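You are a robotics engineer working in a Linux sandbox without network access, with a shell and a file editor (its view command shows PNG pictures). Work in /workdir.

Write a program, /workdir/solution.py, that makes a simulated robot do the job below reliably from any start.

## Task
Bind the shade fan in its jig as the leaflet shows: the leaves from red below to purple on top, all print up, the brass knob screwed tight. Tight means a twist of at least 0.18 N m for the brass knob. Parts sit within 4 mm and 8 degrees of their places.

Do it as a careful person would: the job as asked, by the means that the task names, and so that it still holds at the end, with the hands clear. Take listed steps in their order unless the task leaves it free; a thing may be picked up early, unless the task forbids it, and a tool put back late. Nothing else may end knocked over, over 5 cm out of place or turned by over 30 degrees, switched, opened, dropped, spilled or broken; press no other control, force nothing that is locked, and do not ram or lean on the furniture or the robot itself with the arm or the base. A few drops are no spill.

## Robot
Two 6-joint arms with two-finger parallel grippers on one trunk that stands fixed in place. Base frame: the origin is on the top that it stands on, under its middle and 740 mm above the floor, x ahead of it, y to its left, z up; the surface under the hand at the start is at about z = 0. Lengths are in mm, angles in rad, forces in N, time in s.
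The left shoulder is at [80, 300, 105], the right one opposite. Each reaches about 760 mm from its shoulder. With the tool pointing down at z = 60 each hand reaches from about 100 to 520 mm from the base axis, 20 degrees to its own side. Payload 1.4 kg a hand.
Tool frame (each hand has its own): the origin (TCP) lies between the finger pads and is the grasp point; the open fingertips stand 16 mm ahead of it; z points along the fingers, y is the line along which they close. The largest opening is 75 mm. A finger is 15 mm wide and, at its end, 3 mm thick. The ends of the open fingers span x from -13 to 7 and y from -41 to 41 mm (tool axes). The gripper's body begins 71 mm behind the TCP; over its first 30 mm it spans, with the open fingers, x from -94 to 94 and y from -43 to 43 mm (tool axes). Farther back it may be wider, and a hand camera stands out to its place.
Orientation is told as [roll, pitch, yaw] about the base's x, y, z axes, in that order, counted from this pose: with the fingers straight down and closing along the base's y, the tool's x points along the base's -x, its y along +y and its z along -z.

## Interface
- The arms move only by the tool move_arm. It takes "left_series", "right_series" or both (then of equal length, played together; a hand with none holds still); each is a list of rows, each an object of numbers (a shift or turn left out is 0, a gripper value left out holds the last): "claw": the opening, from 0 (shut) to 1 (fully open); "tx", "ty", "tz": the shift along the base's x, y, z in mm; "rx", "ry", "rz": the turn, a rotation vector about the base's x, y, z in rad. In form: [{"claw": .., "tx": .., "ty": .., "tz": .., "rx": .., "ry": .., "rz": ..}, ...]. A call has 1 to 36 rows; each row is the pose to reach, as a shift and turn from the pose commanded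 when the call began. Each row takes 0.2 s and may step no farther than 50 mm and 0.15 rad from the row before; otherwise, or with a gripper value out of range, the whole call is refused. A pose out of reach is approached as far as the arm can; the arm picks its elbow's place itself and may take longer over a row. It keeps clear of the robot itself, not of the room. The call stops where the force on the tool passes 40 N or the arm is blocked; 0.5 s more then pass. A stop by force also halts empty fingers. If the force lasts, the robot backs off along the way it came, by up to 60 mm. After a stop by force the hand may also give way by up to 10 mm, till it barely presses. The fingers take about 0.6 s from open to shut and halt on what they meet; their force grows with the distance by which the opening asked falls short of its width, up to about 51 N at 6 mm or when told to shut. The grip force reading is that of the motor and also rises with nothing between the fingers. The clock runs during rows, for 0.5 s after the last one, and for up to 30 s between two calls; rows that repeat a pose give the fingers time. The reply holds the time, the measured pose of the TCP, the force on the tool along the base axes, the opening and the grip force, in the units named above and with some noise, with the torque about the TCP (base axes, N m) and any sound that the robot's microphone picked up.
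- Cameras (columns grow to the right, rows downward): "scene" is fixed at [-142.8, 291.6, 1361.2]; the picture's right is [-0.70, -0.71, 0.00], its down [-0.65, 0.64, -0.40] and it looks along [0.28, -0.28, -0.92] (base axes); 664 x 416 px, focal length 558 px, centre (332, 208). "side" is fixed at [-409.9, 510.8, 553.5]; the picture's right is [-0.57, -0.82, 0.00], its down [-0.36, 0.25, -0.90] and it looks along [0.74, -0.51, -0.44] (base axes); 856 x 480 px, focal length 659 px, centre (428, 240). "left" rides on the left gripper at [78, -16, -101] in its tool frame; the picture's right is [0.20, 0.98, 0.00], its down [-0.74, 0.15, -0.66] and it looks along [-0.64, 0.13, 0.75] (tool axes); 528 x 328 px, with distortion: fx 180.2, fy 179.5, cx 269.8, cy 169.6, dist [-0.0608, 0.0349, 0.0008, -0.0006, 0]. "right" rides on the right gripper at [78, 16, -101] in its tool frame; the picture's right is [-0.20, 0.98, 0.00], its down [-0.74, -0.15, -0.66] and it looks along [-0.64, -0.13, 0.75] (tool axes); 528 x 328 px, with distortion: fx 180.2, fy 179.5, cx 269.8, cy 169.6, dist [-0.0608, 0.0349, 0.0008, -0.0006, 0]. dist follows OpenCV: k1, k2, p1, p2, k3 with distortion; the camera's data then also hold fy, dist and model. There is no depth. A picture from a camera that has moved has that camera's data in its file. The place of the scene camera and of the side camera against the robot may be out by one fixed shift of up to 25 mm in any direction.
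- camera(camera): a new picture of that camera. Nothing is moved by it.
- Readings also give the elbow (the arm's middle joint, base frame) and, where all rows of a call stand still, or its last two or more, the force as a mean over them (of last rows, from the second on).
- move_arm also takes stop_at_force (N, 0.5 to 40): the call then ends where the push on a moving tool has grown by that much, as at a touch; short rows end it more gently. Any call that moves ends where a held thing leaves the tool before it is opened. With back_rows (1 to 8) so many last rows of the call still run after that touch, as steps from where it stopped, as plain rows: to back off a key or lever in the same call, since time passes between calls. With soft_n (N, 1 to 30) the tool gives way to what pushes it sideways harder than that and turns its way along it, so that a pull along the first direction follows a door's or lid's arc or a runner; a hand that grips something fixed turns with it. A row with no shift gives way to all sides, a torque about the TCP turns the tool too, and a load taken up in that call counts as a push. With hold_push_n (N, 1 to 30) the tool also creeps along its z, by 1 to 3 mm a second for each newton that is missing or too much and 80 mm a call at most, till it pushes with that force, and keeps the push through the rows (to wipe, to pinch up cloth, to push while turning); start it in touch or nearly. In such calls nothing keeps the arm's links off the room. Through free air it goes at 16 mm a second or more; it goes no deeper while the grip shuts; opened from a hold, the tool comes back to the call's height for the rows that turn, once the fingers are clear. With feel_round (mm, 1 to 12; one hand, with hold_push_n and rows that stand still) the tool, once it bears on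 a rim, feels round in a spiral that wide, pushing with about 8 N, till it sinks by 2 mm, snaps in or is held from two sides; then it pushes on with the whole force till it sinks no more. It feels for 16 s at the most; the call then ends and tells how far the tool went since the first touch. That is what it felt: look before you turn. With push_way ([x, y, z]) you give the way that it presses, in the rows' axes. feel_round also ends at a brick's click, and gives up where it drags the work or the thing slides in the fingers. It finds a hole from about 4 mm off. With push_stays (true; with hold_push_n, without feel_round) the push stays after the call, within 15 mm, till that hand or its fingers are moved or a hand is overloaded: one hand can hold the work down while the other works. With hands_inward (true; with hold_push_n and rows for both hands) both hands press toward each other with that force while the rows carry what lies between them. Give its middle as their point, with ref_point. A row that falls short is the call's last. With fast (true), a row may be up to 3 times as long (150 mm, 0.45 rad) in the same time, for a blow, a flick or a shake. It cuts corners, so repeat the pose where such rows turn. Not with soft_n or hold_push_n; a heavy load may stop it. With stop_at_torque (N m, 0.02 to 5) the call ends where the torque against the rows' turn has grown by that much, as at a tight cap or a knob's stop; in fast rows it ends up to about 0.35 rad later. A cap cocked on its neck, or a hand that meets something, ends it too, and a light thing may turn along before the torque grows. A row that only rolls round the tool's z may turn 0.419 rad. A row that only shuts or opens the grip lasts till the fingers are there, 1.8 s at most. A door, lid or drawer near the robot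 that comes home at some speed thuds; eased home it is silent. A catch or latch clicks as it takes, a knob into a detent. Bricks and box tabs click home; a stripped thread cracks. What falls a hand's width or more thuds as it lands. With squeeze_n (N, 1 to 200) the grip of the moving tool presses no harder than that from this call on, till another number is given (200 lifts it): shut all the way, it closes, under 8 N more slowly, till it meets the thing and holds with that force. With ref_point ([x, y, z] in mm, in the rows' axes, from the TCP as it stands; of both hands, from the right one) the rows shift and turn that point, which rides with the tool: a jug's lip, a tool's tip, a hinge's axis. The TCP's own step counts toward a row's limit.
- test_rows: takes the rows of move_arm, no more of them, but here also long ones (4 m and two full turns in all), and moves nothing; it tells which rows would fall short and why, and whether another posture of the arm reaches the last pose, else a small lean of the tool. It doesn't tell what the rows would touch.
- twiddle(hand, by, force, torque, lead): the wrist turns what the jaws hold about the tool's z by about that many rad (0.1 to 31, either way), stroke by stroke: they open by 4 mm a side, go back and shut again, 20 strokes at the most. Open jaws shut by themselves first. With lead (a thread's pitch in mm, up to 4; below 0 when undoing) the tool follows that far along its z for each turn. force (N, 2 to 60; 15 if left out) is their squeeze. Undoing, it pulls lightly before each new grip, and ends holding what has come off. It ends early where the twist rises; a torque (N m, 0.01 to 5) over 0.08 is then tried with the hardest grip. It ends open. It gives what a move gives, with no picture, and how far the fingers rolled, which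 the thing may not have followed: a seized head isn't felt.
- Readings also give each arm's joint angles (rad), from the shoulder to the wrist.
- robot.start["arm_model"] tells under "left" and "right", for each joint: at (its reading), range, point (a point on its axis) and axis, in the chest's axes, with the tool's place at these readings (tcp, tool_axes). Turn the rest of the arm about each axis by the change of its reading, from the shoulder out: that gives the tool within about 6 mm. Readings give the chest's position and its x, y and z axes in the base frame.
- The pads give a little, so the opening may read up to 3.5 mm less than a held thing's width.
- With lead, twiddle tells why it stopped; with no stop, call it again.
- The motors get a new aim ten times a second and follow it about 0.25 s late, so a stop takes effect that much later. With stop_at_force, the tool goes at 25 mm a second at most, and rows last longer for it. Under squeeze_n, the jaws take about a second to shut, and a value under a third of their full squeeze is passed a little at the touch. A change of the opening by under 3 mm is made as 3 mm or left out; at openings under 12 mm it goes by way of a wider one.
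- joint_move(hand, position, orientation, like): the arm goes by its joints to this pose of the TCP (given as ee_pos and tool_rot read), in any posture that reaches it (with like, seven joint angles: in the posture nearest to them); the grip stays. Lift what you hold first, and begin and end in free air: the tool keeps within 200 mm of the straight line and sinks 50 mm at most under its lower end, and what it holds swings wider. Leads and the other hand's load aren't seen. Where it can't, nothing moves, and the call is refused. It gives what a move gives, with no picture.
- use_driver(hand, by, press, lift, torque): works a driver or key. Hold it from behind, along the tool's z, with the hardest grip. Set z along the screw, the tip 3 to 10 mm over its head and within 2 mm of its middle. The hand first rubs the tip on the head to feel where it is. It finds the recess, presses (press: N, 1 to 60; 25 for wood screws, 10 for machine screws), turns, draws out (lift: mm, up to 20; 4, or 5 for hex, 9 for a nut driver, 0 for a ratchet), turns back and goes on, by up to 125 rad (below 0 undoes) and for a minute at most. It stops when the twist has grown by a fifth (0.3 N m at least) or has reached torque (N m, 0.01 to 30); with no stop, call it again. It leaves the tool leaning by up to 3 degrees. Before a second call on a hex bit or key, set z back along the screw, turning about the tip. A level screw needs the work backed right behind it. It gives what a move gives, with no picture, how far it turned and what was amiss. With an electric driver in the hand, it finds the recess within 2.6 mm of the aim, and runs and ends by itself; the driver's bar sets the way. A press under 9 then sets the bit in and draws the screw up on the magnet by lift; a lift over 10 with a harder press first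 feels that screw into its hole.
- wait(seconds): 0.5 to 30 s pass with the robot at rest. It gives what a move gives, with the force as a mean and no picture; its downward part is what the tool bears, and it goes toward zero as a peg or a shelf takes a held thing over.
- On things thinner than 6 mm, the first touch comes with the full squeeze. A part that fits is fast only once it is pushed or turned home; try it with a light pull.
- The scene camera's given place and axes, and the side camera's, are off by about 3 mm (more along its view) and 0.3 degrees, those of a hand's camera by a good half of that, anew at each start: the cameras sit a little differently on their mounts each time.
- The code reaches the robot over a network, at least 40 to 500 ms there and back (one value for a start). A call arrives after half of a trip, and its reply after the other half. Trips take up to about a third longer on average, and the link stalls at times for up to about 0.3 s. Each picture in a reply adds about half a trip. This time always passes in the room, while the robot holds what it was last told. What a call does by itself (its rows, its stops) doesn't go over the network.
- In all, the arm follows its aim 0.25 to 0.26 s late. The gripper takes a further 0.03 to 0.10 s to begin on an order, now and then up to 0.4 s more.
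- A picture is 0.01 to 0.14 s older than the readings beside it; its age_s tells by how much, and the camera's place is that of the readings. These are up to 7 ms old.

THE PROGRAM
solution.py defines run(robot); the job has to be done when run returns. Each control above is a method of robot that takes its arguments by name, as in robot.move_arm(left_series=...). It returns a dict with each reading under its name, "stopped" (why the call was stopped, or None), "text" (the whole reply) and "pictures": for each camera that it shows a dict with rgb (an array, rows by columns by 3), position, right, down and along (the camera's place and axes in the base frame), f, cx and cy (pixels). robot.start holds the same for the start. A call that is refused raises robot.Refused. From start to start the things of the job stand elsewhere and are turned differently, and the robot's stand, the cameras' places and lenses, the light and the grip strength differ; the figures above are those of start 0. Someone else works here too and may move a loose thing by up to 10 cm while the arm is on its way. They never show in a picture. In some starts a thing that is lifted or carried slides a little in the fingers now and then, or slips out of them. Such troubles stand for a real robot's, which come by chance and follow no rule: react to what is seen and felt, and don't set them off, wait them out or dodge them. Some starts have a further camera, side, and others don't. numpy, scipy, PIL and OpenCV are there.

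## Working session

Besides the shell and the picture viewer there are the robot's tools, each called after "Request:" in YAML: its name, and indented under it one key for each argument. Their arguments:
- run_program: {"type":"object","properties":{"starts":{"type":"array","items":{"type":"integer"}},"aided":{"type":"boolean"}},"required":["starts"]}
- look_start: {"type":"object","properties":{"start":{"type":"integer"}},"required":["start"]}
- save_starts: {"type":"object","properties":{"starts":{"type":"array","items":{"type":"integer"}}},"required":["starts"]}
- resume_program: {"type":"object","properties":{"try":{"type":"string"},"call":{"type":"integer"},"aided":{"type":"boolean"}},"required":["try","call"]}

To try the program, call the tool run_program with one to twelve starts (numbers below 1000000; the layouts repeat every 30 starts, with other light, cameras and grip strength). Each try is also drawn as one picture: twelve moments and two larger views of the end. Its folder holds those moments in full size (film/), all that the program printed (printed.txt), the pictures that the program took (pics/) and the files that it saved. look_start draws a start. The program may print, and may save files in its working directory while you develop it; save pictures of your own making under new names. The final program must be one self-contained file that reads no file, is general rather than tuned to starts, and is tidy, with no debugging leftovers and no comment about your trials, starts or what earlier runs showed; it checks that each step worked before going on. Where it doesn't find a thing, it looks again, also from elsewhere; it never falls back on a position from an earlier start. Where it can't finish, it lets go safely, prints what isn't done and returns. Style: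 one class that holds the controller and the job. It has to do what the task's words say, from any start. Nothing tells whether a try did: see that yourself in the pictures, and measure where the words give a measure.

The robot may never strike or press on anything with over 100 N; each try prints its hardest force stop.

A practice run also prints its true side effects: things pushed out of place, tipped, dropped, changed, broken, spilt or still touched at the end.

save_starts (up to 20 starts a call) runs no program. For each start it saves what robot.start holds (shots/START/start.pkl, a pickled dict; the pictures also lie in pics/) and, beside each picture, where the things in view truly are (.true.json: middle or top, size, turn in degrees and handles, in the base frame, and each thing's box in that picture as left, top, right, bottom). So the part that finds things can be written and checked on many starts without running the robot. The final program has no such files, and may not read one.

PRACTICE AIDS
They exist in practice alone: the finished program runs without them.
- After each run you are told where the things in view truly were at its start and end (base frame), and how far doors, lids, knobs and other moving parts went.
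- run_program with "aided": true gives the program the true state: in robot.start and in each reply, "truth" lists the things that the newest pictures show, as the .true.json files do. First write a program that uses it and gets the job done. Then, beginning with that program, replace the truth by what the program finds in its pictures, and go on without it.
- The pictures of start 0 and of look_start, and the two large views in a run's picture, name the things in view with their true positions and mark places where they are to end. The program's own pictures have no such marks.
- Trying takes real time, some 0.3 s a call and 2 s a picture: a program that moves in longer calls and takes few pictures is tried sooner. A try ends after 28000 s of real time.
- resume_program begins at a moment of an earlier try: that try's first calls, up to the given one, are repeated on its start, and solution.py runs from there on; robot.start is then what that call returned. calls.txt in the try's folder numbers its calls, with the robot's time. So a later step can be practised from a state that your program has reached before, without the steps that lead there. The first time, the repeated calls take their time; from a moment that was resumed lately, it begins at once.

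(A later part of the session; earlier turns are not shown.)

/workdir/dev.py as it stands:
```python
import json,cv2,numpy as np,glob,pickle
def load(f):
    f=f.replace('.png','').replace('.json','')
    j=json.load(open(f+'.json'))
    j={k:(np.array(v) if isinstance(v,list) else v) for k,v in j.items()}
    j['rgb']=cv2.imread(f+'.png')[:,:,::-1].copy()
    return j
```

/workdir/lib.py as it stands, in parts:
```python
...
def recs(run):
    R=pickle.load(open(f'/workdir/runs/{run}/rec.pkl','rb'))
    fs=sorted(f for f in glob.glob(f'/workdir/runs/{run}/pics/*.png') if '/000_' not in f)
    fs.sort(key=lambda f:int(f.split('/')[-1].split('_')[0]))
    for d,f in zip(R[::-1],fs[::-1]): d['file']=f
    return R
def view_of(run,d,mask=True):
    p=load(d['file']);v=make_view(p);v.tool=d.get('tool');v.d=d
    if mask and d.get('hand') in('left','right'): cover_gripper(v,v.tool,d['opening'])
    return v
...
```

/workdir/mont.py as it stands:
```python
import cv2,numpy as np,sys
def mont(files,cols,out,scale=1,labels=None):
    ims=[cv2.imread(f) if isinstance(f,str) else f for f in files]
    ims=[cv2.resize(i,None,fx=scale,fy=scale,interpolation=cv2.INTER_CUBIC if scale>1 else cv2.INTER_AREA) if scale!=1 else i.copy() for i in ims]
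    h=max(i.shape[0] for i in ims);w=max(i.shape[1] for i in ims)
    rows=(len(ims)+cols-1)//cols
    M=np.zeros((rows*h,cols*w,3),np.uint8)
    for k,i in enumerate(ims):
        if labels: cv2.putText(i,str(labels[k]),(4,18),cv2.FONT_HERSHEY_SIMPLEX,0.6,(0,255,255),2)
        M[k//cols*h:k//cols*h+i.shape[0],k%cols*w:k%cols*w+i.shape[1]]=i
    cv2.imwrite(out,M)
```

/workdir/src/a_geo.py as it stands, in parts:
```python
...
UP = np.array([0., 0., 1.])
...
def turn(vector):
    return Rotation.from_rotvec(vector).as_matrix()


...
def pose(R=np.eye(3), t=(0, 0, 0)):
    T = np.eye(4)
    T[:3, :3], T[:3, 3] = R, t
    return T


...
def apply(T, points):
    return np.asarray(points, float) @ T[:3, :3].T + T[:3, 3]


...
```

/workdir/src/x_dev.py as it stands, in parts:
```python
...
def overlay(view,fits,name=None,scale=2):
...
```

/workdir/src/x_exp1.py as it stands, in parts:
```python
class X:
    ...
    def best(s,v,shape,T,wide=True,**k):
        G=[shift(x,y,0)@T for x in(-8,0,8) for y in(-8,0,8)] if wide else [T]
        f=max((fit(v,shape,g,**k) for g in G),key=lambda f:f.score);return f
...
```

View /workdir/v/a.png

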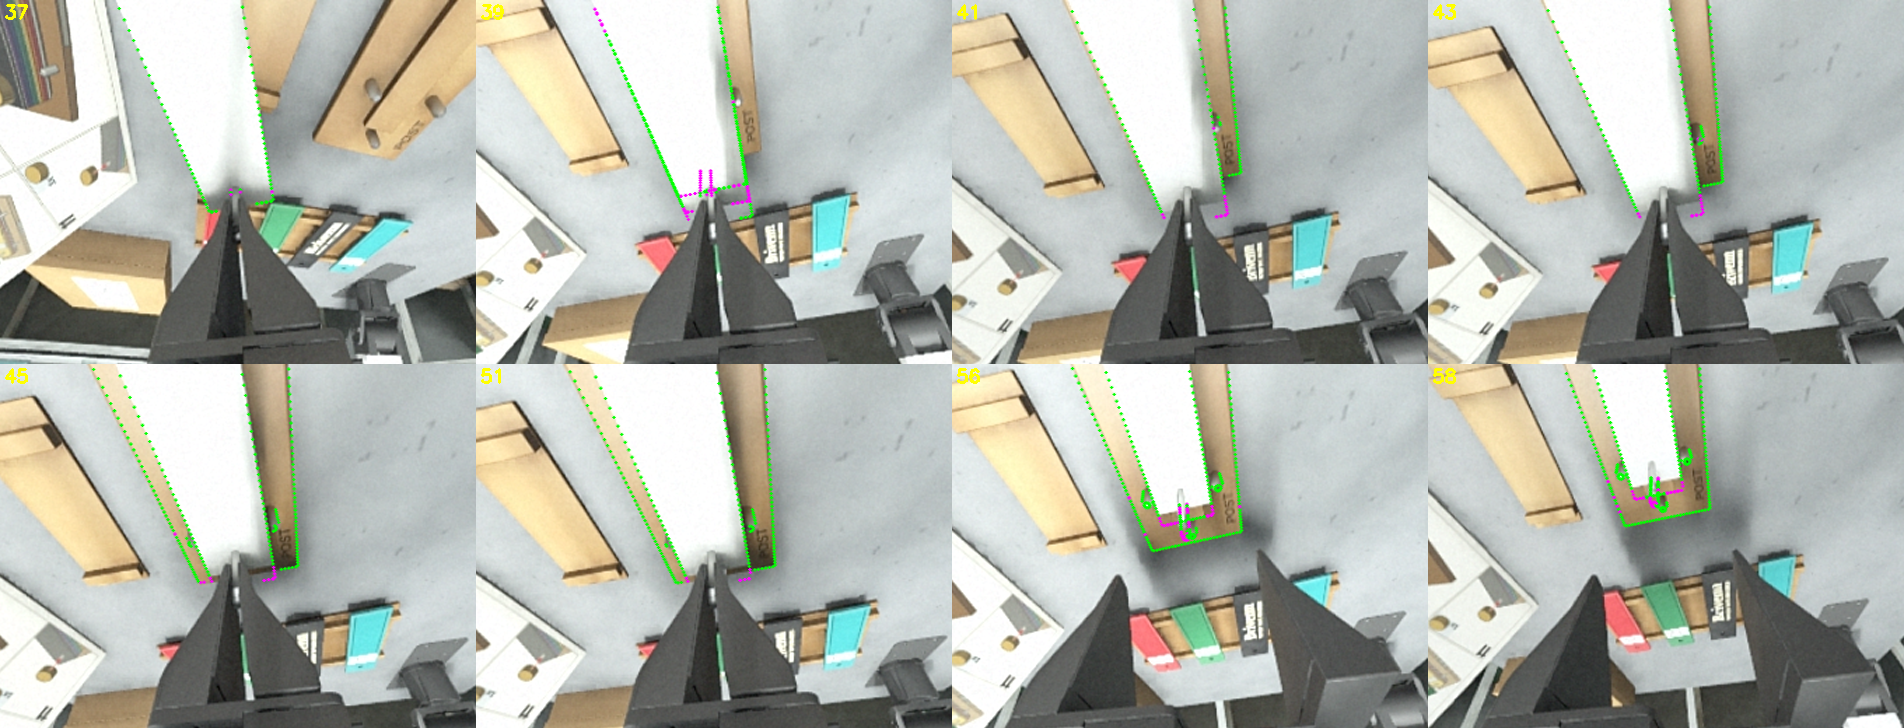

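```bash
cd /workdir && grep -E "PLAN|TOOK|watch|LOCATED" runs/018_start2/log.txt | head -30 | cut -c1-190; grep -E "PLAN|TOOK|watch|LOCATED" runs/018_start4/log.txt | head -16 | cut -c1-190; python3 -c "
from lib import *
import cv2
ims=[]
for run,ns in (('018_start2',[26,28,30,32]),('018_start4',[31,35,37,39]),('018_start6',[111,113])):
    D={d['n']:d for d in recs(run)}
    print(sorted(D)[:30])
    for n in ns:
        if n not in D: continue
        d=D[n];t=d['truth'];print(run,n,t.get('back cover',{}).get('centre'),t.get('back cover',{}).get('yaw'),t.get('back cover',{}).get('tilt'),t.get('back cover',{}).get('foot_top_z'))
        v=view_of(run,d);best={}
        for f in d['fits']:
            if f['name'] not in best or f['score']>best[f['name']]['score']: best[f['name']]=f
        im=overlay(v,[SimpleNamespace(**f) for f in best.values()],scale=1.3);ims.append(im[:340,110:590])
mont(ims,4,'v/a.png')
"
```

```text
6 30 LOCATED jig right [ 296.3 -224.4   -2.9   -4.    -0.3  -89. ] TRUE [305.0, -220.0, 32.0] -90.0 tilt 0 z [0.0, 64.0]
9 36 LOCATED back cover right [ 457.6 -217.1    1.2  -26.7   -0.7  -92.1] TRUE [475.0, -215.0, 29.0] -93.0 tilt 21 z [0.0, 57.0]
11 36 PLAN back cover right [-59.4  -1.3  35.1 180.   40.  -15. ] True
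26 64 TOOK back cover 4.60 [ 3.1  0.3 -2.2  1.5  0.1  2. ]
30 71   watch back cover [15.7  1.7 14.4] [15.7  2.1 80.1  5.8  1.1  0.4] held [-81.8  -1.9  42.2 170.9  35.7 -21.9] [0.8, 0.1, 0.0] 
32 76   watch back cover [-9.4 -2.2  4.8] [-9.4 -2.4 71.8 -1.6 -0.  -0.1] held [-72.6  -1.9  40.6 172.5  36.1 -21.1] [0.7, -0.6, -0.6] 
34 80   watch back cover [-1.  -0.4  4.2] [-1.  -0.7 71.7 -0.5 -0.4 -0.3] held [-71.3  -2.3  40.8 172.8  36.7 -20.6] [-0.5, 0.0, -0.4] 
36 84   watch back cover [  4.9   1.  -20.7] [ 4.6  0.3 52.1 -0.9 -5.2 -0.6] held [-73.1  -3.3  40.3 172.4  42.2 -20. ] [0.0, 0.5, 0.6] 
38 89   watch back cover [ -8.1  -6.4 -16.2] [-8.3 -5.3 56.2 -6.5 -4.8  1. ] held [-61.7   0.2  32.4 179.5  48.7 -15.8] [0.1, 0.7, 0.3] 
40 93 TROUBLE back cover RuntimeError('the jig is not where it was') @ ['seat_cover', 'watch', 'watch', 'refind']
59 133 LOCATED jig right [ 295.9 -223.6   -2.9   -3.9   -0.3  -88.9] TRUE [305.0, -220.0, 32.0] -90.0 tilt 0 z [0.0, 64.0]
62 141 LOCATED back cover right [ 409.3 -612.9   -5.5   -8.8   -1.4 -135.4] TRUE [410.0, -631.0, 22.0] -136.0 tilt 0 z [0.0, 45.0]
64 141 PLAN back cover right [-62.5  -1.9  36.5 180.   20.  -45. ] True
79 171 TOOK back cover 4.40 [ 4.3  0.2 -1.3  1.1 -0.8  0.8]
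86 183 LOCATED jig right [ 295.6 -223.1   -3.3   -3.7   -0.   -88.9] TRUE [305.0, -220.0, 32.0] -90.0 tilt 0 z [0.0, 64.0]
92 193 LOCATED back cover right [ 436.1 -499.3    0.   -25.8    2.4  -74.9] TRUE [447.0, -512.0, 28.0] -75.0 tilt 21 z [0.0, 57.0]
94 193 PLAN back cover right [-63.4  -3.9  35.9 180.   30.  -75. ] True
109 223 TOOK back cover 4.80 [ 1.7 -1.1 -2.1  0.2 -0.3  0.6]
113 232   watch back cover [-0.5  0.1 13.5] [-0.5 -0.4 80.5 -0.2 -0.  -0.5] held [ -60.9  -11.2   38.2 -179.4   29.7  -74. ] [0.7, -0.7, 0.4] 
115 235   watch back cover [ 1.9 -0.5  3.8] [ 1.9 -1.1 71.6  0.2 -0.7 -0.5] held [ -60.6  -11.9   38.8 -179.7   29.6  -73.8] [0.3, -0.1, -0.7] 
117 239   watch back cover [-0.6 -0.1  4.8] [-0.6 -0.4 71.9  0.1 -0.1 -0.2] held [ -60.3  -12.3   39.1 -179.9   29.5  -73.7] [0.5, 0.4, -0.7] 
119 243   watch back cover [  2.7   5.7 -12.1] [ 2.5  2.9 59.5 -4.3 -4.1 -2.4] held [-59.3 -13.4  36.7 178.5  37.7 -71.8] [-0.5, 1.1, 3.9] 
121 248 TROUBLE back cover RuntimeError('the jig is not where it was') @ ['seat_cover', 'watch', 'watch', 'refind']
134 273 LOCATED jig right [ 295.1 -221.6   -3.    -3.9    0.1  -88.8] TRUE [305.0, -220.0, 32.0] -90.0 tilt 0 z [0.0, 64.0]
137 280 LOCATED back cover right [ 291.3 -615.1    2.4   -8.5   -4.4 -168.3] TRUE [288.0, -638.0, 22.0] -168.0 tilt 0 z [0.0, 45.0]
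139 280 PLAN back cover right [-61.7  -0.   36.5 180.   20.   -0. ] True
153 311 TOOK back cover 4.40 [ 2.8 -1.2  4.4  0.   0.6  1.7]
157 318   watch back cover [-1.   0.4 17.9] [-1.   0.6 83.8 -0.4  1.   0.1] held [ -58.7    1.2   30.  -179.9   17.9   -2. ] [-1.5, 0.1, 0.0] 
159 322   watch back cover [-0.6 -1.7  2.7] [-0.6 -1.9 70.6 -0.4 -0.8 -0.3] held [ -59.1    1.    30.6 -179.8   18.6   -1.8] [0.4, -0.3, -0.3] 
161 326   watch back cover [ 0.1 -1.3  3.7] [ 0.1 -1.2 70.8 -0.4 -0.1  0. ] held [ -59.4    1.    30.5 -179.8   18.5   -1.9] [-0.1, 0.2, 0.1] 
6 31 LOCATED jig right [ 301.3 -123.    -3.7   -0.9    0.8  -89.1] TRUE [305.0, -120.0, 32.0] -90.0 tilt 0 z [0.0, 64.0]
9 34 LOCATED back cover right [441.7 -90.7   8.9 -19.5  -4.2 -98. ] TRUE [451.0, -87.0, 35.0] -100.0 tilt 18 z [0.0, 70.0]
11 34 PLAN back cover right [-60.9  -2.   35.9 180.   30.  -30. ] True
25 56 TOOK back cover 4.40 [ 4.1  0.8  0.9 -0.4  0.8  0.3]
29 62   watch back cover [ 0.3 -1.8 16.7] [ 0.3 -1.6 83.5 -1.7  0.2  0.2] held [ -57.5   -4.3   32.  -179.1   29.7  -29.6] [1.6, 0.2, 0.5] 
31 65   watch back cover [ 2.4 -2.3  3.3] [ 2.4 -2.  70.8  0.9 -0.4  0.2] held [-58.1  -5.   33.5 179.8  29.4 -29.9] [-0.5, 0.6, -0.7] 
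33 68   watch back cover [ 1.1 -2.1  4.7] [ 1.1 -1.9 71.8  0.1 -0.   0.2] held [-58.2  -5.   33.6 179.7  29.1 -30.1] [-0.8, -0.2, 0.0] 
35 71   watch back cover [0.5 0.2 5.4] [ 0.5  0.1 72.3  0.4  0.1 -0. ] held [-58.1  -5.   33.7 179.6  28.9 -30.2] [-1.1, -0.3, -0.3] 
37 75   watch back cover [  2.5  -1.9 -19.8] [ 2.1 -1.2 54.6 -0.  -6.6  0.6] held [-56.6  -1.7  32.  176.6  35.4 -32.7] [-0.5, 0.1, 0.4] 
39 78   watch back cover [  3.1  -0.6 -22.1] [ 2.5 -1.4 53.5 -5.1 -7.6 -0.8] held [-55.5  -2.9  30.8 177.9  45.3 -30.7] [-0.4, 0.3, 0.9] 
41 82   watch back cover [  0.7  -3.6 -18.9] [ -0.1  -5.6  57.8 -10.   -8.7  -1.8] held [ -52.7   -2.2   26.2 -171.9   58.   -19.8] [0.0, 0.5, 0.0] 
43 86 TROUBLE back cover RuntimeError('the jig is not where it was') @ ['seat_cover', 'watch', 'watch', 'refind']
56 111 LOCATED jig right [ 300.5 -123.2   -3.    -1.3    0.5  -89.2] TRUE [305.0, -120.0, 32.0] -90.0 tilt 0 z [0.0, 64.0]
59 117 LOCATED back cover right [ 125.2 -559.8   -0.8   -5.5   -2.5 -178.7] TRUE [121.0, -566.0, 22.0] -178.0 tilt 0 z [0.0, 45.0]
61 117 PLAN back cover right [-64.4   0.   37.  180.    0.   -0. ] True
75 144 TOOK back cover 4.40 [ 2.4 -0.3  6.3 -0.4  0.5 -0.2]
[3, 6, 9, 13, 15, 18, 21, 26, 28, 30, 32, 34, 36, 38, 40, 43, 46, 49, 52, 59, 62, 66, 68, 71, 74, 79, 86, 89, 92, 96]
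018_start2 26 [475.0, -213.0, 113.0] -90.0 14 [83.0, 143.0]
018_start2 28 [300.0, -226.0, 129.0] -91.0 3 [103.0, 155.0]
018_start2 30 [299.0, -216.0, 112.0] -89.0 2 [86.0, 137.0]
018_start2 32 [300.0, -199.0, 101.0] -90.0 7 [75.0, 127.0]
[3, 6, 9, 13, 15, 17, 20, 25, 27, 29, 31, 33, 35, 37, 39, 41, 43, 46, 49, 56, 59, 63, 65, 67, 70, 75, 77, 79, 81, 83]
018_start4 31 [296.0, -128.0, 96.0] -90.0 2 [73.0, 119.0]
018_start4 35 [298.0, -126.0, 98.0] -90.0 1 [74.0, 121.0]
018_start4 37 [301.0, -125.0, 80.0] -90.0 7 [48.0, 112.0]
018_start4 39 [303.0, -125.0, 78.0] -91.0 9 [43.0, 112.0]
[3, 6, 9, 13, 15, 17, 20, 25, 27, 29, 31, 33, 35, 40, 44, 48, 50, 52, 55, 58, 63, 65, 67, 69, 71, 73, 78, 84, 87, 90]
018_start6 111 [305.0, -121.0, 44.0] -90.0 0 [22.0, 67.0]
018_start6 113 [305.0, -121.0, 44.0] -90.0 0 [22.0, 67.0]
```

View /workdir/v/a.png

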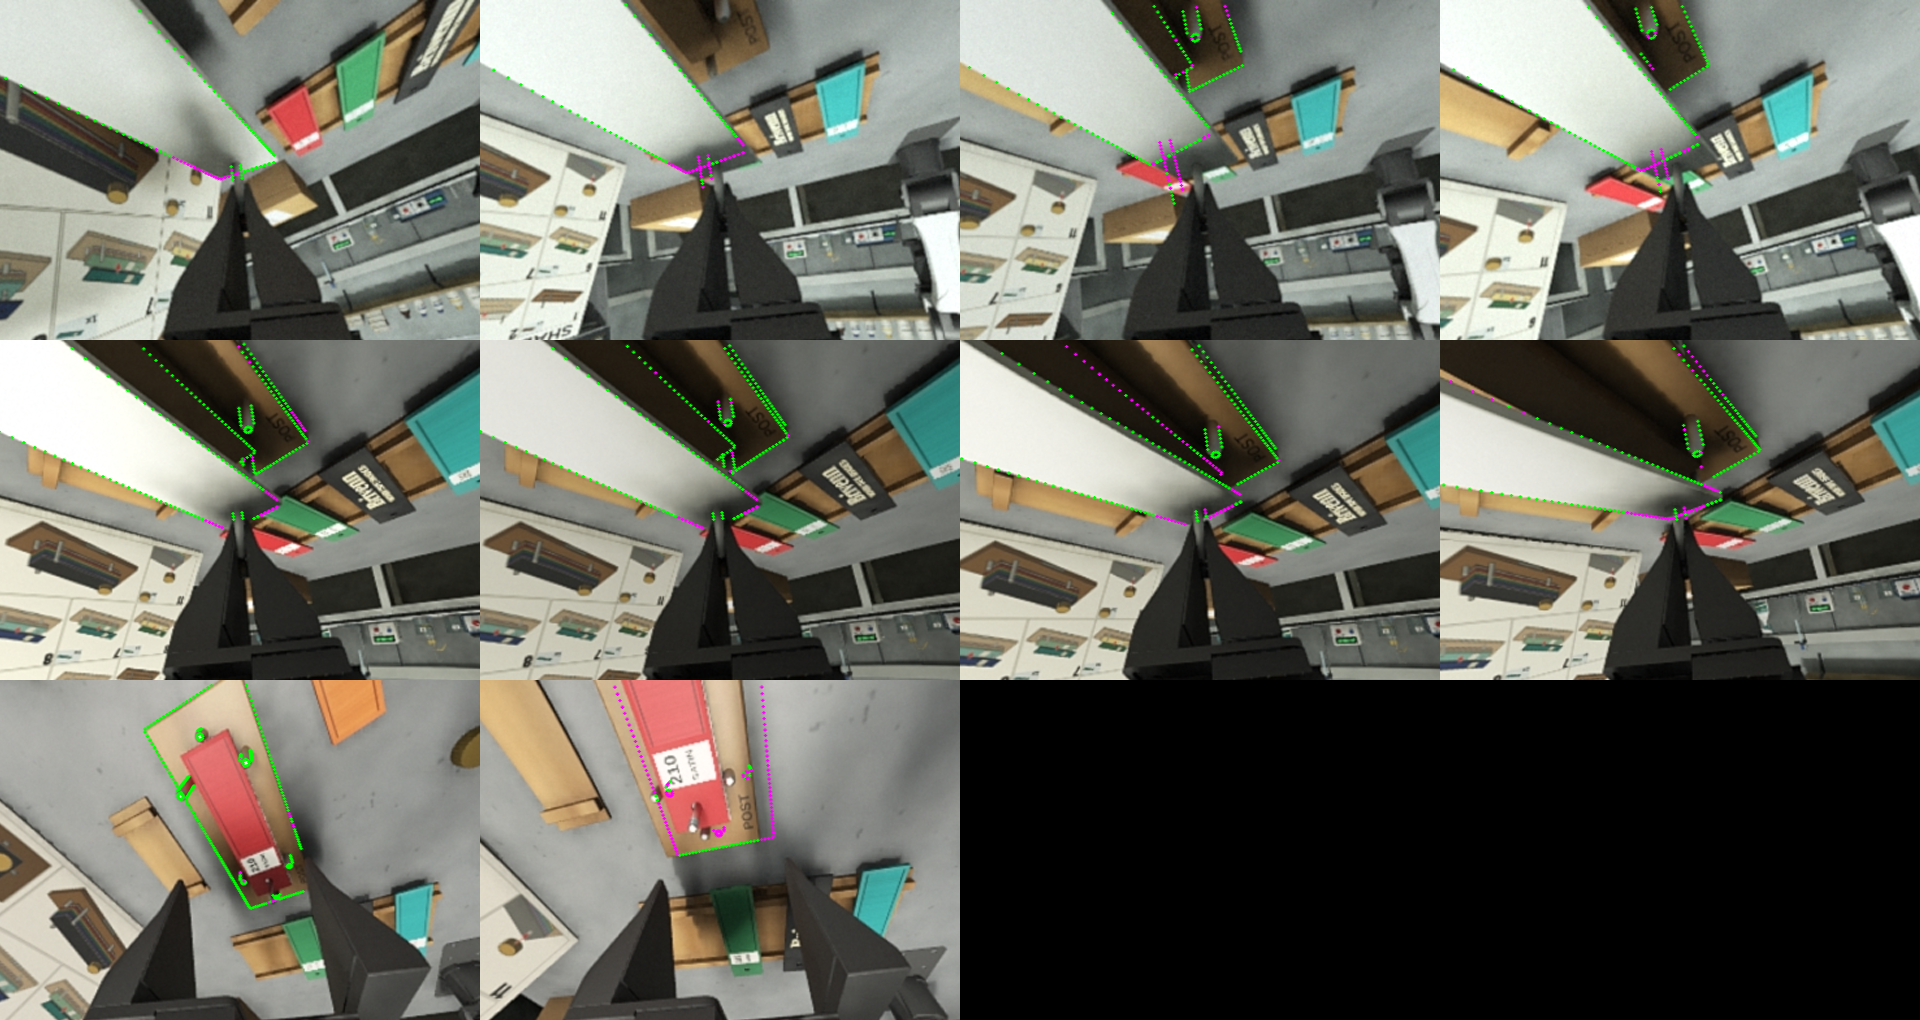

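```bash
cd /workdir && cat > t26.py <<'E'
from lib import *
import sys,re
for run in sys.argv[1:]:
    D={d['n']:d for d in recs(run)}
    for l in open(f'runs/{run}/log.txt'):
        if 'PLAN back' in l: print(run,l.strip()[:90])
        if 'CHECK back' in l: print('     ',l.strip()[:120])
        m=re.search(r'  watch back cover \[(.*?)\] \[(.*?)\] held \[(.*?)\]',l)
        if not m: continue
        d=D[int(l.split()[0])];t=d['truth'];meas=np.array(m[2].split(),float)
        if 'back cover' not in t: continue
        k=t['back cover'];j=t['jig']
        off=turn(UP*-np.radians(j['yaw']))@(np.array(k['centre'])-j['centre'])+(0,0,32-22.5)
        M=pose(Rotation.from_euler('xyz',meas[3:],degrees=True).as_matrix(),meas[:3])
        c=apply(M,(0,0,22.5))-(0,0,22.5)
        print('   ',l.split()[0],'err',off-c,'z %.0f'%meas[2],'held',np.array(m[3].split(),float))
E
python3 t26.py 016_start{0,5,7,9,15,29} 018_start{15,1,3,4,6} | awk '/PLAN|CHECK/{print;c=0;next} {c++; if(c==2||c==4)print}' | cut -c1-140
```

```text
016_start0 11 34 PLAN back cover right [-61.7  -0.   36.5 180.   20.   -0. ] True
    31 err [ 3.4 -1.   1.4] z 73 held [ -59.5    1.7   34.4 -178.5   20.6   -0.9]
    35 err [ 1.3 -0.7  1.2] z 41 held [ -60.4    2.2   34.6 -179.6   20.7   -1.3]
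      40 78 CHECK back cover [ 0.9 -0.9 21.  -0.4  0.1  0.2] TRUE [236.0, -123.0, 44.0] 168.0 tilt 0 z [22.0, 67.0]
016_start5 14 33 PLAN back cover right [ -64.4    0.    37.   180.     0.  -105. ] True
    34 err [-1.9 -3.9  3.2] z 70 held [ -62.1   -3.1   38.6  178.3    0.4 -103.9]
      41 77 CHECK back cover [ 0.7  1.3 19.2 -1.8 -0.2  0.8] TRUE [305.0, -169.0, 44.0] -89.0 tilt 0 z [22.0, 67.0]
016_start7 11 37 PLAN back cover right [-64.4   0.   37.  180.    0.   30. ] True
    33 err [-0.6 -1.5  3.6] z 70 held [ -66.8   -1.    32.5 -179.2    0.3   26.9]
    37 err [-0.2 -0.9  2.7] z 72 held [ -66.9   -0.9   32.3 -179.4    0.6   26.7]
      48 113 CHECK back cover [-1.   0.5 20.  -0.1  1.   0.1] TRUE [255.0, -169.0, 44.0] -90.0 tilt 0 z [22.0, 67.0]
016_start9 35 33 PLAN back cover left [-63.7  -1.2  36.9 180.  -10.  120. ] True
016_start9 76 57 PLAN back cover left [ -63.7    1.2   36.9 -180.   -10.  -120. ] True
    96 err [-1.2 -1.2  1. ] z 72 held [ -64.     0.4   34.7  179.3  -10.6 -119.7]
    100 err [-0.7 -1.1  1. ] z 42 held [ -63.9    0.6   34.8  179.4  -10.9 -120.5]
      105 97 CHECK back cover [ 1.7  0.4 21.3 -0.1  0.4 -0.4] TRUE [255.0, 444.0, 44.0] 20.0 tilt 0 z [22.0, 67.0]
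016_start15 10 38 PLAN back cover left [-61.8   4.5  35.1 180.   40.   60. ] False
016_start15 33 73 PLAN back cover left [-64.4   0.   37.  180.    0.  -45. ] True
    56 err [ 0.9  0.4 -0.3] z 73 held [ -63.2   -1.1   34.  -179.7   -0.8  -46.3]
      63 130 CHECK back cover [ 0.2  0.3 21.   0.   0.5 -0.2] TRUE [233.0, 377.0, 44.0] -3.0 tilt 0 z [22.0, 67.0]
016_start29 11 33 PLAN back cover left [-64.4   0.   37.  180.    0.   -0. ] True
    31 err [-1.1 -1.4  1.7] z 72 held [-64.9  -1.2  35.7 179.8   0.4  -0.2]
    35 err [-0.6 -1.3  2.1] z 71 held [-65.1  -1.1  35.7 179.5   0.2  -0.2]
      48 79 CHECK back cover [-1.   0.2 19.8 -0.3  1.1 -0. ] TRUE [305.0, 381.0, 44.0] -90.0 tilt 0 z [22.0, 67.0]
018_start15 10 34 PLAN back cover left [-61.8   4.5  35.1 180.   40.   60. ] False
018_start15 33 69 PLAN back cover left [-64.4   0.   37.  180.    0.  -45. ] True
    56 err [1.9 1.  0.3] z 73 held [-63.   -0.7  34.2 179.9  -1.3 -46. ]
    60 err [ 1.4 -0.1  1.5] z 42 held [-63.1  -0.7  34.  180.   -1.3 -46.6]
      65 129 CHECK back cover [-1.1  0.4 21.2  0.6  0.2  0.6] TRUE [232.0, 377.0, 44.0] -3.0 tilt 0 z [22.0, 67.0]
018_start1 23 56 PLAN back cover right [-63.   -0.   36.9 180.   10.   -0. ] True
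    43 err [11.7  0.7 -0.2] z 71 held [ -50.3   -2.    36.5 -179.2   10.1   -1. ]
    47 err [12.9  0.6 -0.2] z 42 held [ -49.9   -2.    36.4 -179.1   10.2   -1. ]
      58 97 CHECK back cover [ 5.3  0.9 23.4 -1.7 -0.5 -0.1] TRUE [305.0, -134.0, 51.0] -91.0 tilt 5 z [22.0, 80.0]
018_start1 69 106 PLAN back cover right [-61.7  -0.   36.5 180.   20.   -0. ] True
018_start3 12 33 PLAN back cover right [-60.5  -1.   35.9 180.   30.  -15. ] True
    32 err [ 3.2 -1.2  1.7] z 70 held [-58.9  -3.   32.7 179.5  30.2 -14.3]
    36 err [ 2.7 -1.5  2. ] z 70 held [-59.4  -2.9  32.5 179.4  29.9 -14.5]
      47 91 CHECK back cover [-1.8  1.1 18.6 -0.2 -0.2 -0.4] TRUE [228.0, -180.0, 44.0] 158.0 tilt 0 z [22.0, 67.0]
018_start4 11 34 PLAN back cover right [-60.9  -2.   35.9 180.   30.  -30. ] True
    31 err [ 5.8 -6.6  2.7] z 71 held [-58.1  -5.   33.5 179.8  29.4 -29.9]
    35 err [ 5.5 -6.9  3.2] z 72 held [-58.1  -5.   33.7 179.6  28.9 -30.2]
018_start4 61 117 PLAN back cover right [-64.4   0.   37.  180.    0.   -0. ] True
    81 err [-0.5 -1.2  1.9] z 70 held [-61.2   0.1  30.1 180.   -1.    0.1]
    85 err [-0.1 -0.6  1.8] z 43 held [ -61.3    0.2   29.9 -180.    -1.    -0.4]
      90 166 CHECK back cover [-0.9  0.4 19.8 -0.3  0.7  0.3] TRUE [305.0, -119.0, 44.0] -90.0 tilt 0 z [22.0, 67.0]
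018_start6 11 36 PLAN back cover right [-64.4   0.   37.  180.    0.   -0. ] True
    31 err [-0.5 -1.5  2.1] z 70 held [ -66.8    0.3   35.8 -179.8    0.1   -0.4]
    35 err [-0.3 -1.8  2. ] z 42 held [ -67.1    0.2   35.6 -179.5   -0.1   -1.1]
      40 95 CHECK back cover [-1.1  1.1 20.5 -1.4  0.6  0.3] TRUE [306.0, -119.0, 44.0] -90.0 tilt 0 z [22.0, 67.0]
```

```bash
cd /workdir && grep -vE "^\S+ \S+ +fit" runs/018_start3/log.txt | awk '$1>=470 && $1<=600' | cut -c1-220 | grep -v "watch" | head -50
```

```text
471 634 KNOB 5.51 TRUE [288.0, -204.0, 69.0] 122.0 tilt 0 z [62.0, 75.0] TRUE [229.0, -180.0, 32.0] 159.0 tilt 0 z [0.0, 64.0]
474 644    twist 0.04 J6 1.13
474 644   END [-0.06, 0.0, 0.04] [1.6, 0.7, 1.4] 26.90
477 650 KNOB 3.91 TRUE [288.0, -203.0, 69.0] -32.0 tilt 0 z [62.0, 75.0] TRUE [229.0, -180.0, 32.0] 159.0 tilt 0 z [0.0, 64.0]
480 660    twist 0.05 J6 1.13
480 660   END [-0.04, 0.06, 0.05] [0.7, -0.6, 1.3] 26.70
483 667 KNOB 4.13 TRUE [288.0, -204.0, 68.0] 176.0 tilt 0 z [62.0, 75.0] TRUE [229.0, -180.0, 32.0] 159.0 tilt 0 z [0.0, 64.0]
486 676    twist 0.07 J6 1.13
486 676   END [-0.03, -0.02, 0.07] [2.1, -0.3, -0.5] 27.00
489 682 KNOB 3.39 TRUE [287.0, -203.0, 68.0] 24.0 tilt 0 z [61.0, 74.0] TRUE [229.0, -180.0, 32.0] 159.0 tilt 0 z [0.0, 64.0]
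492 692    twist 0.07 J6 1.13
492 692   END [-0.02, 0.0, 0.07] [1.6, 1.1, 0.4] 27.30
495 698 KNOB 2.82 TRUE [289.0, -203.0, 67.0] -128.0 tilt 0 z [61.0, 74.0] TRUE [229.0, -180.0, 32.0] 159.0 tilt 0 z [0.0, 64.0]
498 709    twist -0.01 J6 1.13
498 709   END [-0.04, 0.08, -0.01] [2.2, 0.8, 0.4] 27.40
501 715 KNOB 3.97 TRUE [288.0, -203.0, 67.0] 78.0 tilt 0 z [60.0, 73.0] TRUE [229.0, -180.0, 32.0] 159.0 tilt 0 z [0.0, 64.0]
504 725    twist 0.08 J6 1.13
504 725   END [0.0, 0.04, 0.08] [2.0, 0.2, 0.9] 27.40
507 731 KNOB 4.17 TRUE [288.0, -203.0, 66.0] -75.0 tilt 0 z [60.0, 73.0] TRUE [229.0, -180.0, 32.0] 159.0 tilt 0 z [0.0, 64.0]
510 741    twist 0.03 J6 1.13
510 741   END [-0.03, 0.06, 0.03] [1.6, 0.3, -0.7] 27.60
513 747 KNOB 2.36 TRUE [288.0, -203.0, 66.0] 132.0 tilt 0 z [59.0, 72.0] TRUE [229.0, -180.0, 32.0] 159.0 tilt 0 z [0.0, 64.0]
516 757    twist 0.08 J6 1.13
516 757   END [-0.07, -0.01, 0.08] [1.3, 0.0, 0.0] 27.60
519 763 KNOB 0.67 TRUE [288.0, -203.0, 66.0] -21.0 tilt 0 z [59.0, 72.0] TRUE [229.0, -180.0, 32.0] 159.0 tilt 0 z [0.0, 64.0]
522 773    twist 0.02 J6 1.14
522 773   END [-0.03, 0.02, 0.02] [1.6, 0.6, -0.4] 27.40
525 779 KNOB 2.16 TRUE [288.0, -203.0, 65.0] -176.0 tilt 0 z [59.0, 72.0] TRUE [229.0, -180.0, 32.0] 159.0 tilt 0 z [0.0, 64.0]
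528 789    twist 0.05 J6 1.13
528 789   END [-0.04, -0.02, 0.05] [1.4, -0.7, 0.1] 27.00
531 796 KNOB 0.02 TRUE [289.0, -204.0, 65.0] 30.0 tilt 0 z [58.0, 71.0] TRUE [229.0, -180.0, 32.0] 159.0 tilt 0 z [0.0, 64.0]
534 806    twist 0.09 J6 1.13
534 806   END [-0.03, 0.02, 0.09] [2.1, -0.2, 0.4] 26.70
537 812 KNOB 1.21 TRUE [288.0, -203.0, 64.0] -123.0 tilt 0 z [58.0, 71.0] TRUE [229.0, -180.0, 32.0] 159.0 tilt 0 z [0.0, 64.0]
540 817 STOPPED move_arm stopped in row 16 (right hand): the held thing left the tool; the commanded pose is now the measured one
540 821 TROUBLE knob RuntimeError('the arm stopped: stopped in row 16 (right hand): the held thing left the tool; the commanded pose is now the measured one') @ ['screw_knob', 'move', 'play']
546 829 LOCATED jig right [ 233.8 -184.9    0.7    0.3    0.9  156.6] TRUE [229.0, -180.0, 32.0] 159.0 tilt 0 z [0.0, 64.0]
546 829 BEGIN knob
549 831 LOCATED knob right [ 293.2 -209.    53.1    0.2    2.8  156.8] TRUE [287.0, -204.0, 64.0] -149.0 tilt 0 z [58.0, 71.0]
551 831 PLAN knob right [  0.   0.  16. 180.   0.  -0.] True
578 855 STROKE 21 [array([0., 0., 0.]), array([ 0.1, -0.1,  0.1]), array([ 0.3, -0.7, -0.4]), array([ 0.6, -1.9, -1.4]), array([ 0.9, -3.7, -3. ])]
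578 855   post [-62.7   0.8  67. ]
586 867   DIP 7 [-0.9, -0.8, 3.2]
589 870 TOOK knob 26.90 [ 1.4  1.6 -3.3 -0.6  2.4 -0. ]
```

```bash
cd /workdir && grep -vE "^\S+ \S+ +fit" runs/018_start4/log.txt | awk '$1>=570' | cut -c1-150 | grep -v -E "watch|TEXT|twist" | head -70
```

```text
580 868 STROKE 21 [array([0., 0., 0.]), array([-1. ,  0.7, -1.8]), array([-1.7,  1.4, -2.5]), array([-2. ,  2. , -2.1]), array([-1.9,  2.5, -0.5])]
581 868 KNOB 5.81 TRUE [304.0, -56.0, 70.0] -149.0 tilt 0 z [63.0, 76.0] TRUE [305.0, -120.0, 32.0] -90.0 tilt 0 z [0.0, 64.0]
584 879   END [0.11, -0.02, 0.06] [1.1, 0.2, 3.4] 27.50
587 885 KNOB 5.10 TRUE [304.0, -56.0, 69.0] 58.0 tilt 0 z [63.0, 76.0] TRUE [305.0, -120.0, 32.0] -90.0 tilt 0 z [0.0, 64.0]
590 895   END [0.07, -0.02, 0.06] [-0.6, -1.0, 1.4] 27.50
593 902 KNOB 5.12 TRUE [304.0, -56.0, 69.0] -96.0 tilt 0 z [62.0, 75.0] TRUE [305.0, -120.0, 32.0] -90.0 tilt 0 z [0.0, 64.0]
596 912   END [0.06, -0.04, 0.06] [0.9, 0.4, 3.7] 27.20
599 918 KNOB 4.85 TRUE [304.0, -56.0, 69.0] 111.0 tilt 0 z [62.0, 75.0] TRUE [305.0, -120.0, 32.0] -90.0 tilt 0 z [0.0, 64.0]
602 929   END [-0.06, -0.05, 0.03] [1.2, 2.6, 2.7] 26.90
605 935 KNOB 4.18 TRUE [304.0, -55.0, 68.0] -43.0 tilt 0 z [62.0, 75.0] TRUE [305.0, -120.0, 32.0] -90.0 tilt 0 z [0.0, 64.0]
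608 945   END [0.15, -0.03, 0.06] [1.1, 0.1, 2.0] 26.90
611 952 KNOB 4.03 TRUE [304.0, -55.0, 68.0] 164.0 tilt 0 z [61.0, 74.0] TRUE [305.0, -120.0, 32.0] -90.0 tilt 0 z [0.0, 64.0]
614 962   END [0.18, -0.03, 0.06] [1.6, 1.4, 1.9] 26.90
617 968 KNOB 3.84 TRUE [304.0, -55.0, 67.0] 12.0 tilt 0 z [61.0, 74.0] TRUE [305.0, -120.0, 32.0] -90.0 tilt 0 z [0.0, 64.0]
620 978   END [0.14, -0.04, 0.07] [1.7, 1.0, 0.9] 27.20
623 985 KNOB 2.30 TRUE [304.0, -55.0, 67.0] -139.0 tilt 0 z [60.0, 73.0] TRUE [305.0, -120.0, 32.0] -90.0 tilt 0 z [0.0, 64.0]
626 996   END [0.11, 0.0, 0.03] [2.2, 0.4, 0.8] 27.20
629 1002 KNOB 3.12 TRUE [304.0, -55.0, 66.0] 70.0 tilt 0 z [60.0, 73.0] TRUE [305.0, -120.0, 32.0] -90.0 tilt 0 z [0.0, 64.0]
632 1012   END [0.08, -0.01, 0.06] [2.1, 0.5, 1.4] 27.20
635 1018 KNOB 2.81 TRUE [304.0, -55.0, 66.0] -82.0 tilt 0 z [60.0, 73.0] TRUE [305.0, -120.0, 32.0] -90.0 tilt 0 z [0.0, 64.0]
638 1028   END [0.15, -0.06, 0.03] [1.7, 0.4, 0.0] 27.50
641 1035 KNOB 1.44 TRUE [305.0, -55.0, 66.0] 126.0 tilt 0 z [59.0, 72.0] TRUE [305.0, -120.0, 32.0] -90.0 tilt 0 z [0.0, 64.0]
644 1045   END [0.0, -0.05, 0.05] [1.1, 1.2, 1.5] 27.50
647 1051 KNOB 0.80 TRUE [305.0, -55.0, 65.0] -27.0 tilt 0 z [59.0, 72.0] TRUE [305.0, -120.0, 32.0] -90.0 tilt 0 z [0.0, 64.0]
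650 1062   END [0.12, -0.02, 0.03] [1.9, 2.0, 0.6] 27.50
653 1069 KNOB 0.42 TRUE [304.0, -55.0, 65.0] -180.0 tilt 0 z [58.0, 71.0] TRUE [305.0, -120.0, 32.0] -90.0 tilt 0 z [0.0, 64.0]
656 1079   END [0.13, -0.05, 0.05] [0.6, -0.2, 2.8] 27.50
659 1085 KNOB 0.68 TRUE [304.0, -55.0, 64.0] 27.0 tilt 0 z [58.0, 71.0] TRUE [305.0, -120.0, 32.0] -90.0 tilt 0 z [0.0, 64.0]
662 1096   END [-0.05, 0.04, 0.18] [1.5, 2.2, 2.0] 27.50
665 1102 KNOB 0.48 TRUE [305.0, -55.0, 64.0] -8.0 tilt 0 z [58.0, 71.0] TRUE [305.0, -120.0, 32.0] -90.0 tilt 0 z [0.0, 64.0]
668 1107 STOPPED move_arm stopped in row 20 (right hand): the held thing left the tool; the commanded pose is now the measured one
668 1113 TROUBLE knob RuntimeError('the arm stopped: stopped in row 20 (right hand): the held thing left the tool; the commanded pose is now the measu
674 1122 LOCATED jig right [ 300.5 -121.6   -1.7   -1.     1.2  -88.9] TRUE [305.0, -120.0, 32.0] -90.0 tilt 0 z [0.0, 64.0]
674 1122 BEGIN knob
677 1124 LOCATED knob right [301.5 -59.4  56.2  -0.    0.4 -89.4] TRUE [304.0, -55.0, 64.0] 6.0 tilt 0 z [58.0, 71.0]
699 1142 STROKE 21 [array([0., 0., 0.]), array([-1.7,  1. , -0.1]), array([-2.6,  1.9, -0.4]), array([-2.5,  2.5, -0.7]), array([-1.6,  3. , -1.2])]
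700 1142 KNOB 1.19 TRUE [304.0, -55.0, 64.0] 6.0 tilt 0 z [58.0, 71.0] TRUE [305.0, -120.0, 32.0] -90.0 tilt 0 z [0.0, 64.0]
703 1148 STOPPED move_arm stopped in row 20 (right hand): the held thing left the tool; the commanded pose is now the measured one
703 1153 TROUBLE knob RuntimeError('the arm stopped: stopped in row 20 (right hand): the held thing left the tool; the commanded pose is now the measu
709 1161 LOCATED jig right [ 301.1 -123.2   -0.3   -0.4    0.2  -89.2] TRUE [305.0, -120.0, 32.0] -90.0 tilt 0 z [0.0, 64.0]
709 1161 BEGIN knob
712 1163 LOCATED knob right [301.6 -59.   55.6  -0.4   0.2 -89.4] TRUE [304.0, -55.0, 64.0] -5.0 tilt 0 z [58.0, 71.0]
734 1181 STROKE 21 [array([0., 0., 0.]), array([-1.5,  1.1, -0. ]), array([-2.3,  2. , -0.1]), array([-2.3,  2.6, -0.4]), array([-1.5,  3.1, -0.8])]
735 1181 KNOB 1.24 TRUE [304.0, -55.0, 64.0] -5.0 tilt 0 z [58.0, 71.0] TRUE [305.0, -120.0, 32.0] -90.0 tilt 0 z [0.0, 64.0]
738 1192   END [0.0, -0.02, 0.25] [2.1, 0.9, 2.1] 27.20
741 1198 KNOB 0.22 TRUE [305.0, -56.0, 64.0] -9.0 tilt 0 z [58.0, 71.0] TRUE [305.0, -120.0, 32.0] -90.0 tilt 0 z [0.0, 64.0]
744 1204 STOPPED move_arm stopped in row 17 (right hand): the held thing left the tool; the commanded pose is now the measured one
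744 1208 TROUBLE knob RuntimeError('the arm stopped: stopped in row 17 (right hand): the held thing left the tool; the commanded pose is now the measu
750 1214 LOCATED jig right [ 301.6 -123.6   -0.8   -0.8    0.2  -89.4] TRUE [305.0, -120.0, 32.0] -90.0 tilt 0 z [0.0, 64.0]
750 1214 BEGIN knob
753 1217 LOCATED knob right [301.3 -59.2  55.9  -1.4   0.3 -89.3] TRUE [304.0, -55.0, 64.0] -10.0 tilt 0 z [58.0, 71.0]
775 1234 STROKE 21 [array([0., 0., 0.]), array([-1.9,  0.7,  0.2]), array([-2.7,  1.4,  0.3]), array([-2.6,  2.1,  0.1]), array([-1.5,  2.8, -0.3])]
776 1234 KNOB 1.35 TRUE [304.0, -55.0, 64.0] -10.0 tilt 0 z [58.0, 71.0] TRUE [305.0, -120.0, 32.0] -90.0 tilt 0 z [0.0, 64.0]
779 1240 STOPPED move_arm stopped in row 20 (right hand): the held thing left the tool; the commanded pose is now the measured one
779 1246 TROUBLE knob RuntimeError('the arm stopped: stopped in row 20 (right hand): the held thing left the tool; the commanded pose is now the measu
785 1255 LOCATED jig right [ 300.2 -122.5   -0.7   -0.6    0.1  -89.1] TRUE [305.0, -120.0, 32.0] -90.0 tilt 0 z [0.0, 64.0]
785 1255 BEGIN knob
788 1257 LOCATED knob right [302.  -58.5  54.4   0.4   1.5 -89.3] TRUE [304.0, -55.0, 64.0] -11.0 tilt 0 z [58.0, 71.0]
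810 1274 STROKE 21 [array([0., 0., 0.]), array([-1.8,  0.8,  0.1]), array([-2.6,  1.7, -0.1]), array([-2.6,  2.6, -0.5]), array([-1.6,  3.5, -1.2])]
811 1274 KNOB 1.12 TRUE [304.0, -55.0, 64.0] -11.0 tilt 0 z [58.0, 71.0] TRUE [305.0, -120.0, 32.0] -90.0 tilt 0 z [0.0, 64.0]
814 1286   END [0.02, -0.03, 0.2] [1.1, 1.3, 1.6] 27.20
817 1292 KNOB 0.07 TRUE [305.0, -56.0, 64.0] -13.0 tilt 0 z [58.0, 71.0] TRUE [305.0, -120.0, 32.0] -90.0 tilt 0 z [0.0, 64.0]
820 1302   END [0.02, -0.04, 0.23] [1.1, 0.5, 1.1] 26.90
823 1309 KNOB 0.27 TRUE [305.0, -56.0, 64.0] -14.0 tilt 0 z [58.0, 71.0] TRUE [305.0, -120.0, 32.0] -90.0 tilt 0 z [0.0, 64.0]
826 1319   END [-0.13, 0.04, 0.13] [1.8, 0.8, 3.3] 26.90
829 1325 KNOB -0.38 TRUE [305.0, -56.0, 64.0] -14.0 tilt 0 z [58.0, 71.0] TRUE [305.0, -120.0, 32.0] -90.0 tilt 0 z [0.0, 64.0]
832 1330 STOPPED move_arm stopped in row 3 (right hand): the torque grew by the amount asked; the commanded pose is now the measured one
844 1347 TIGHTEN True 0.34 26.20 0.19 [0.0, 0.0, -0.02] [-0.12, 0.07, 0.34]
844 1347   END [-0.12, 0.07, 0.34] [0.5, -0.3, -0.5] 26.20
847 1350 KNOB 0.04 TRUE [305.0, -56.0, 64.0] -23.0 tilt 0 z [58.0, 71.0] TRUE [305.0, -120.0, 32.0] -90.0 tilt 0 z [0.0, 64.0]
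```

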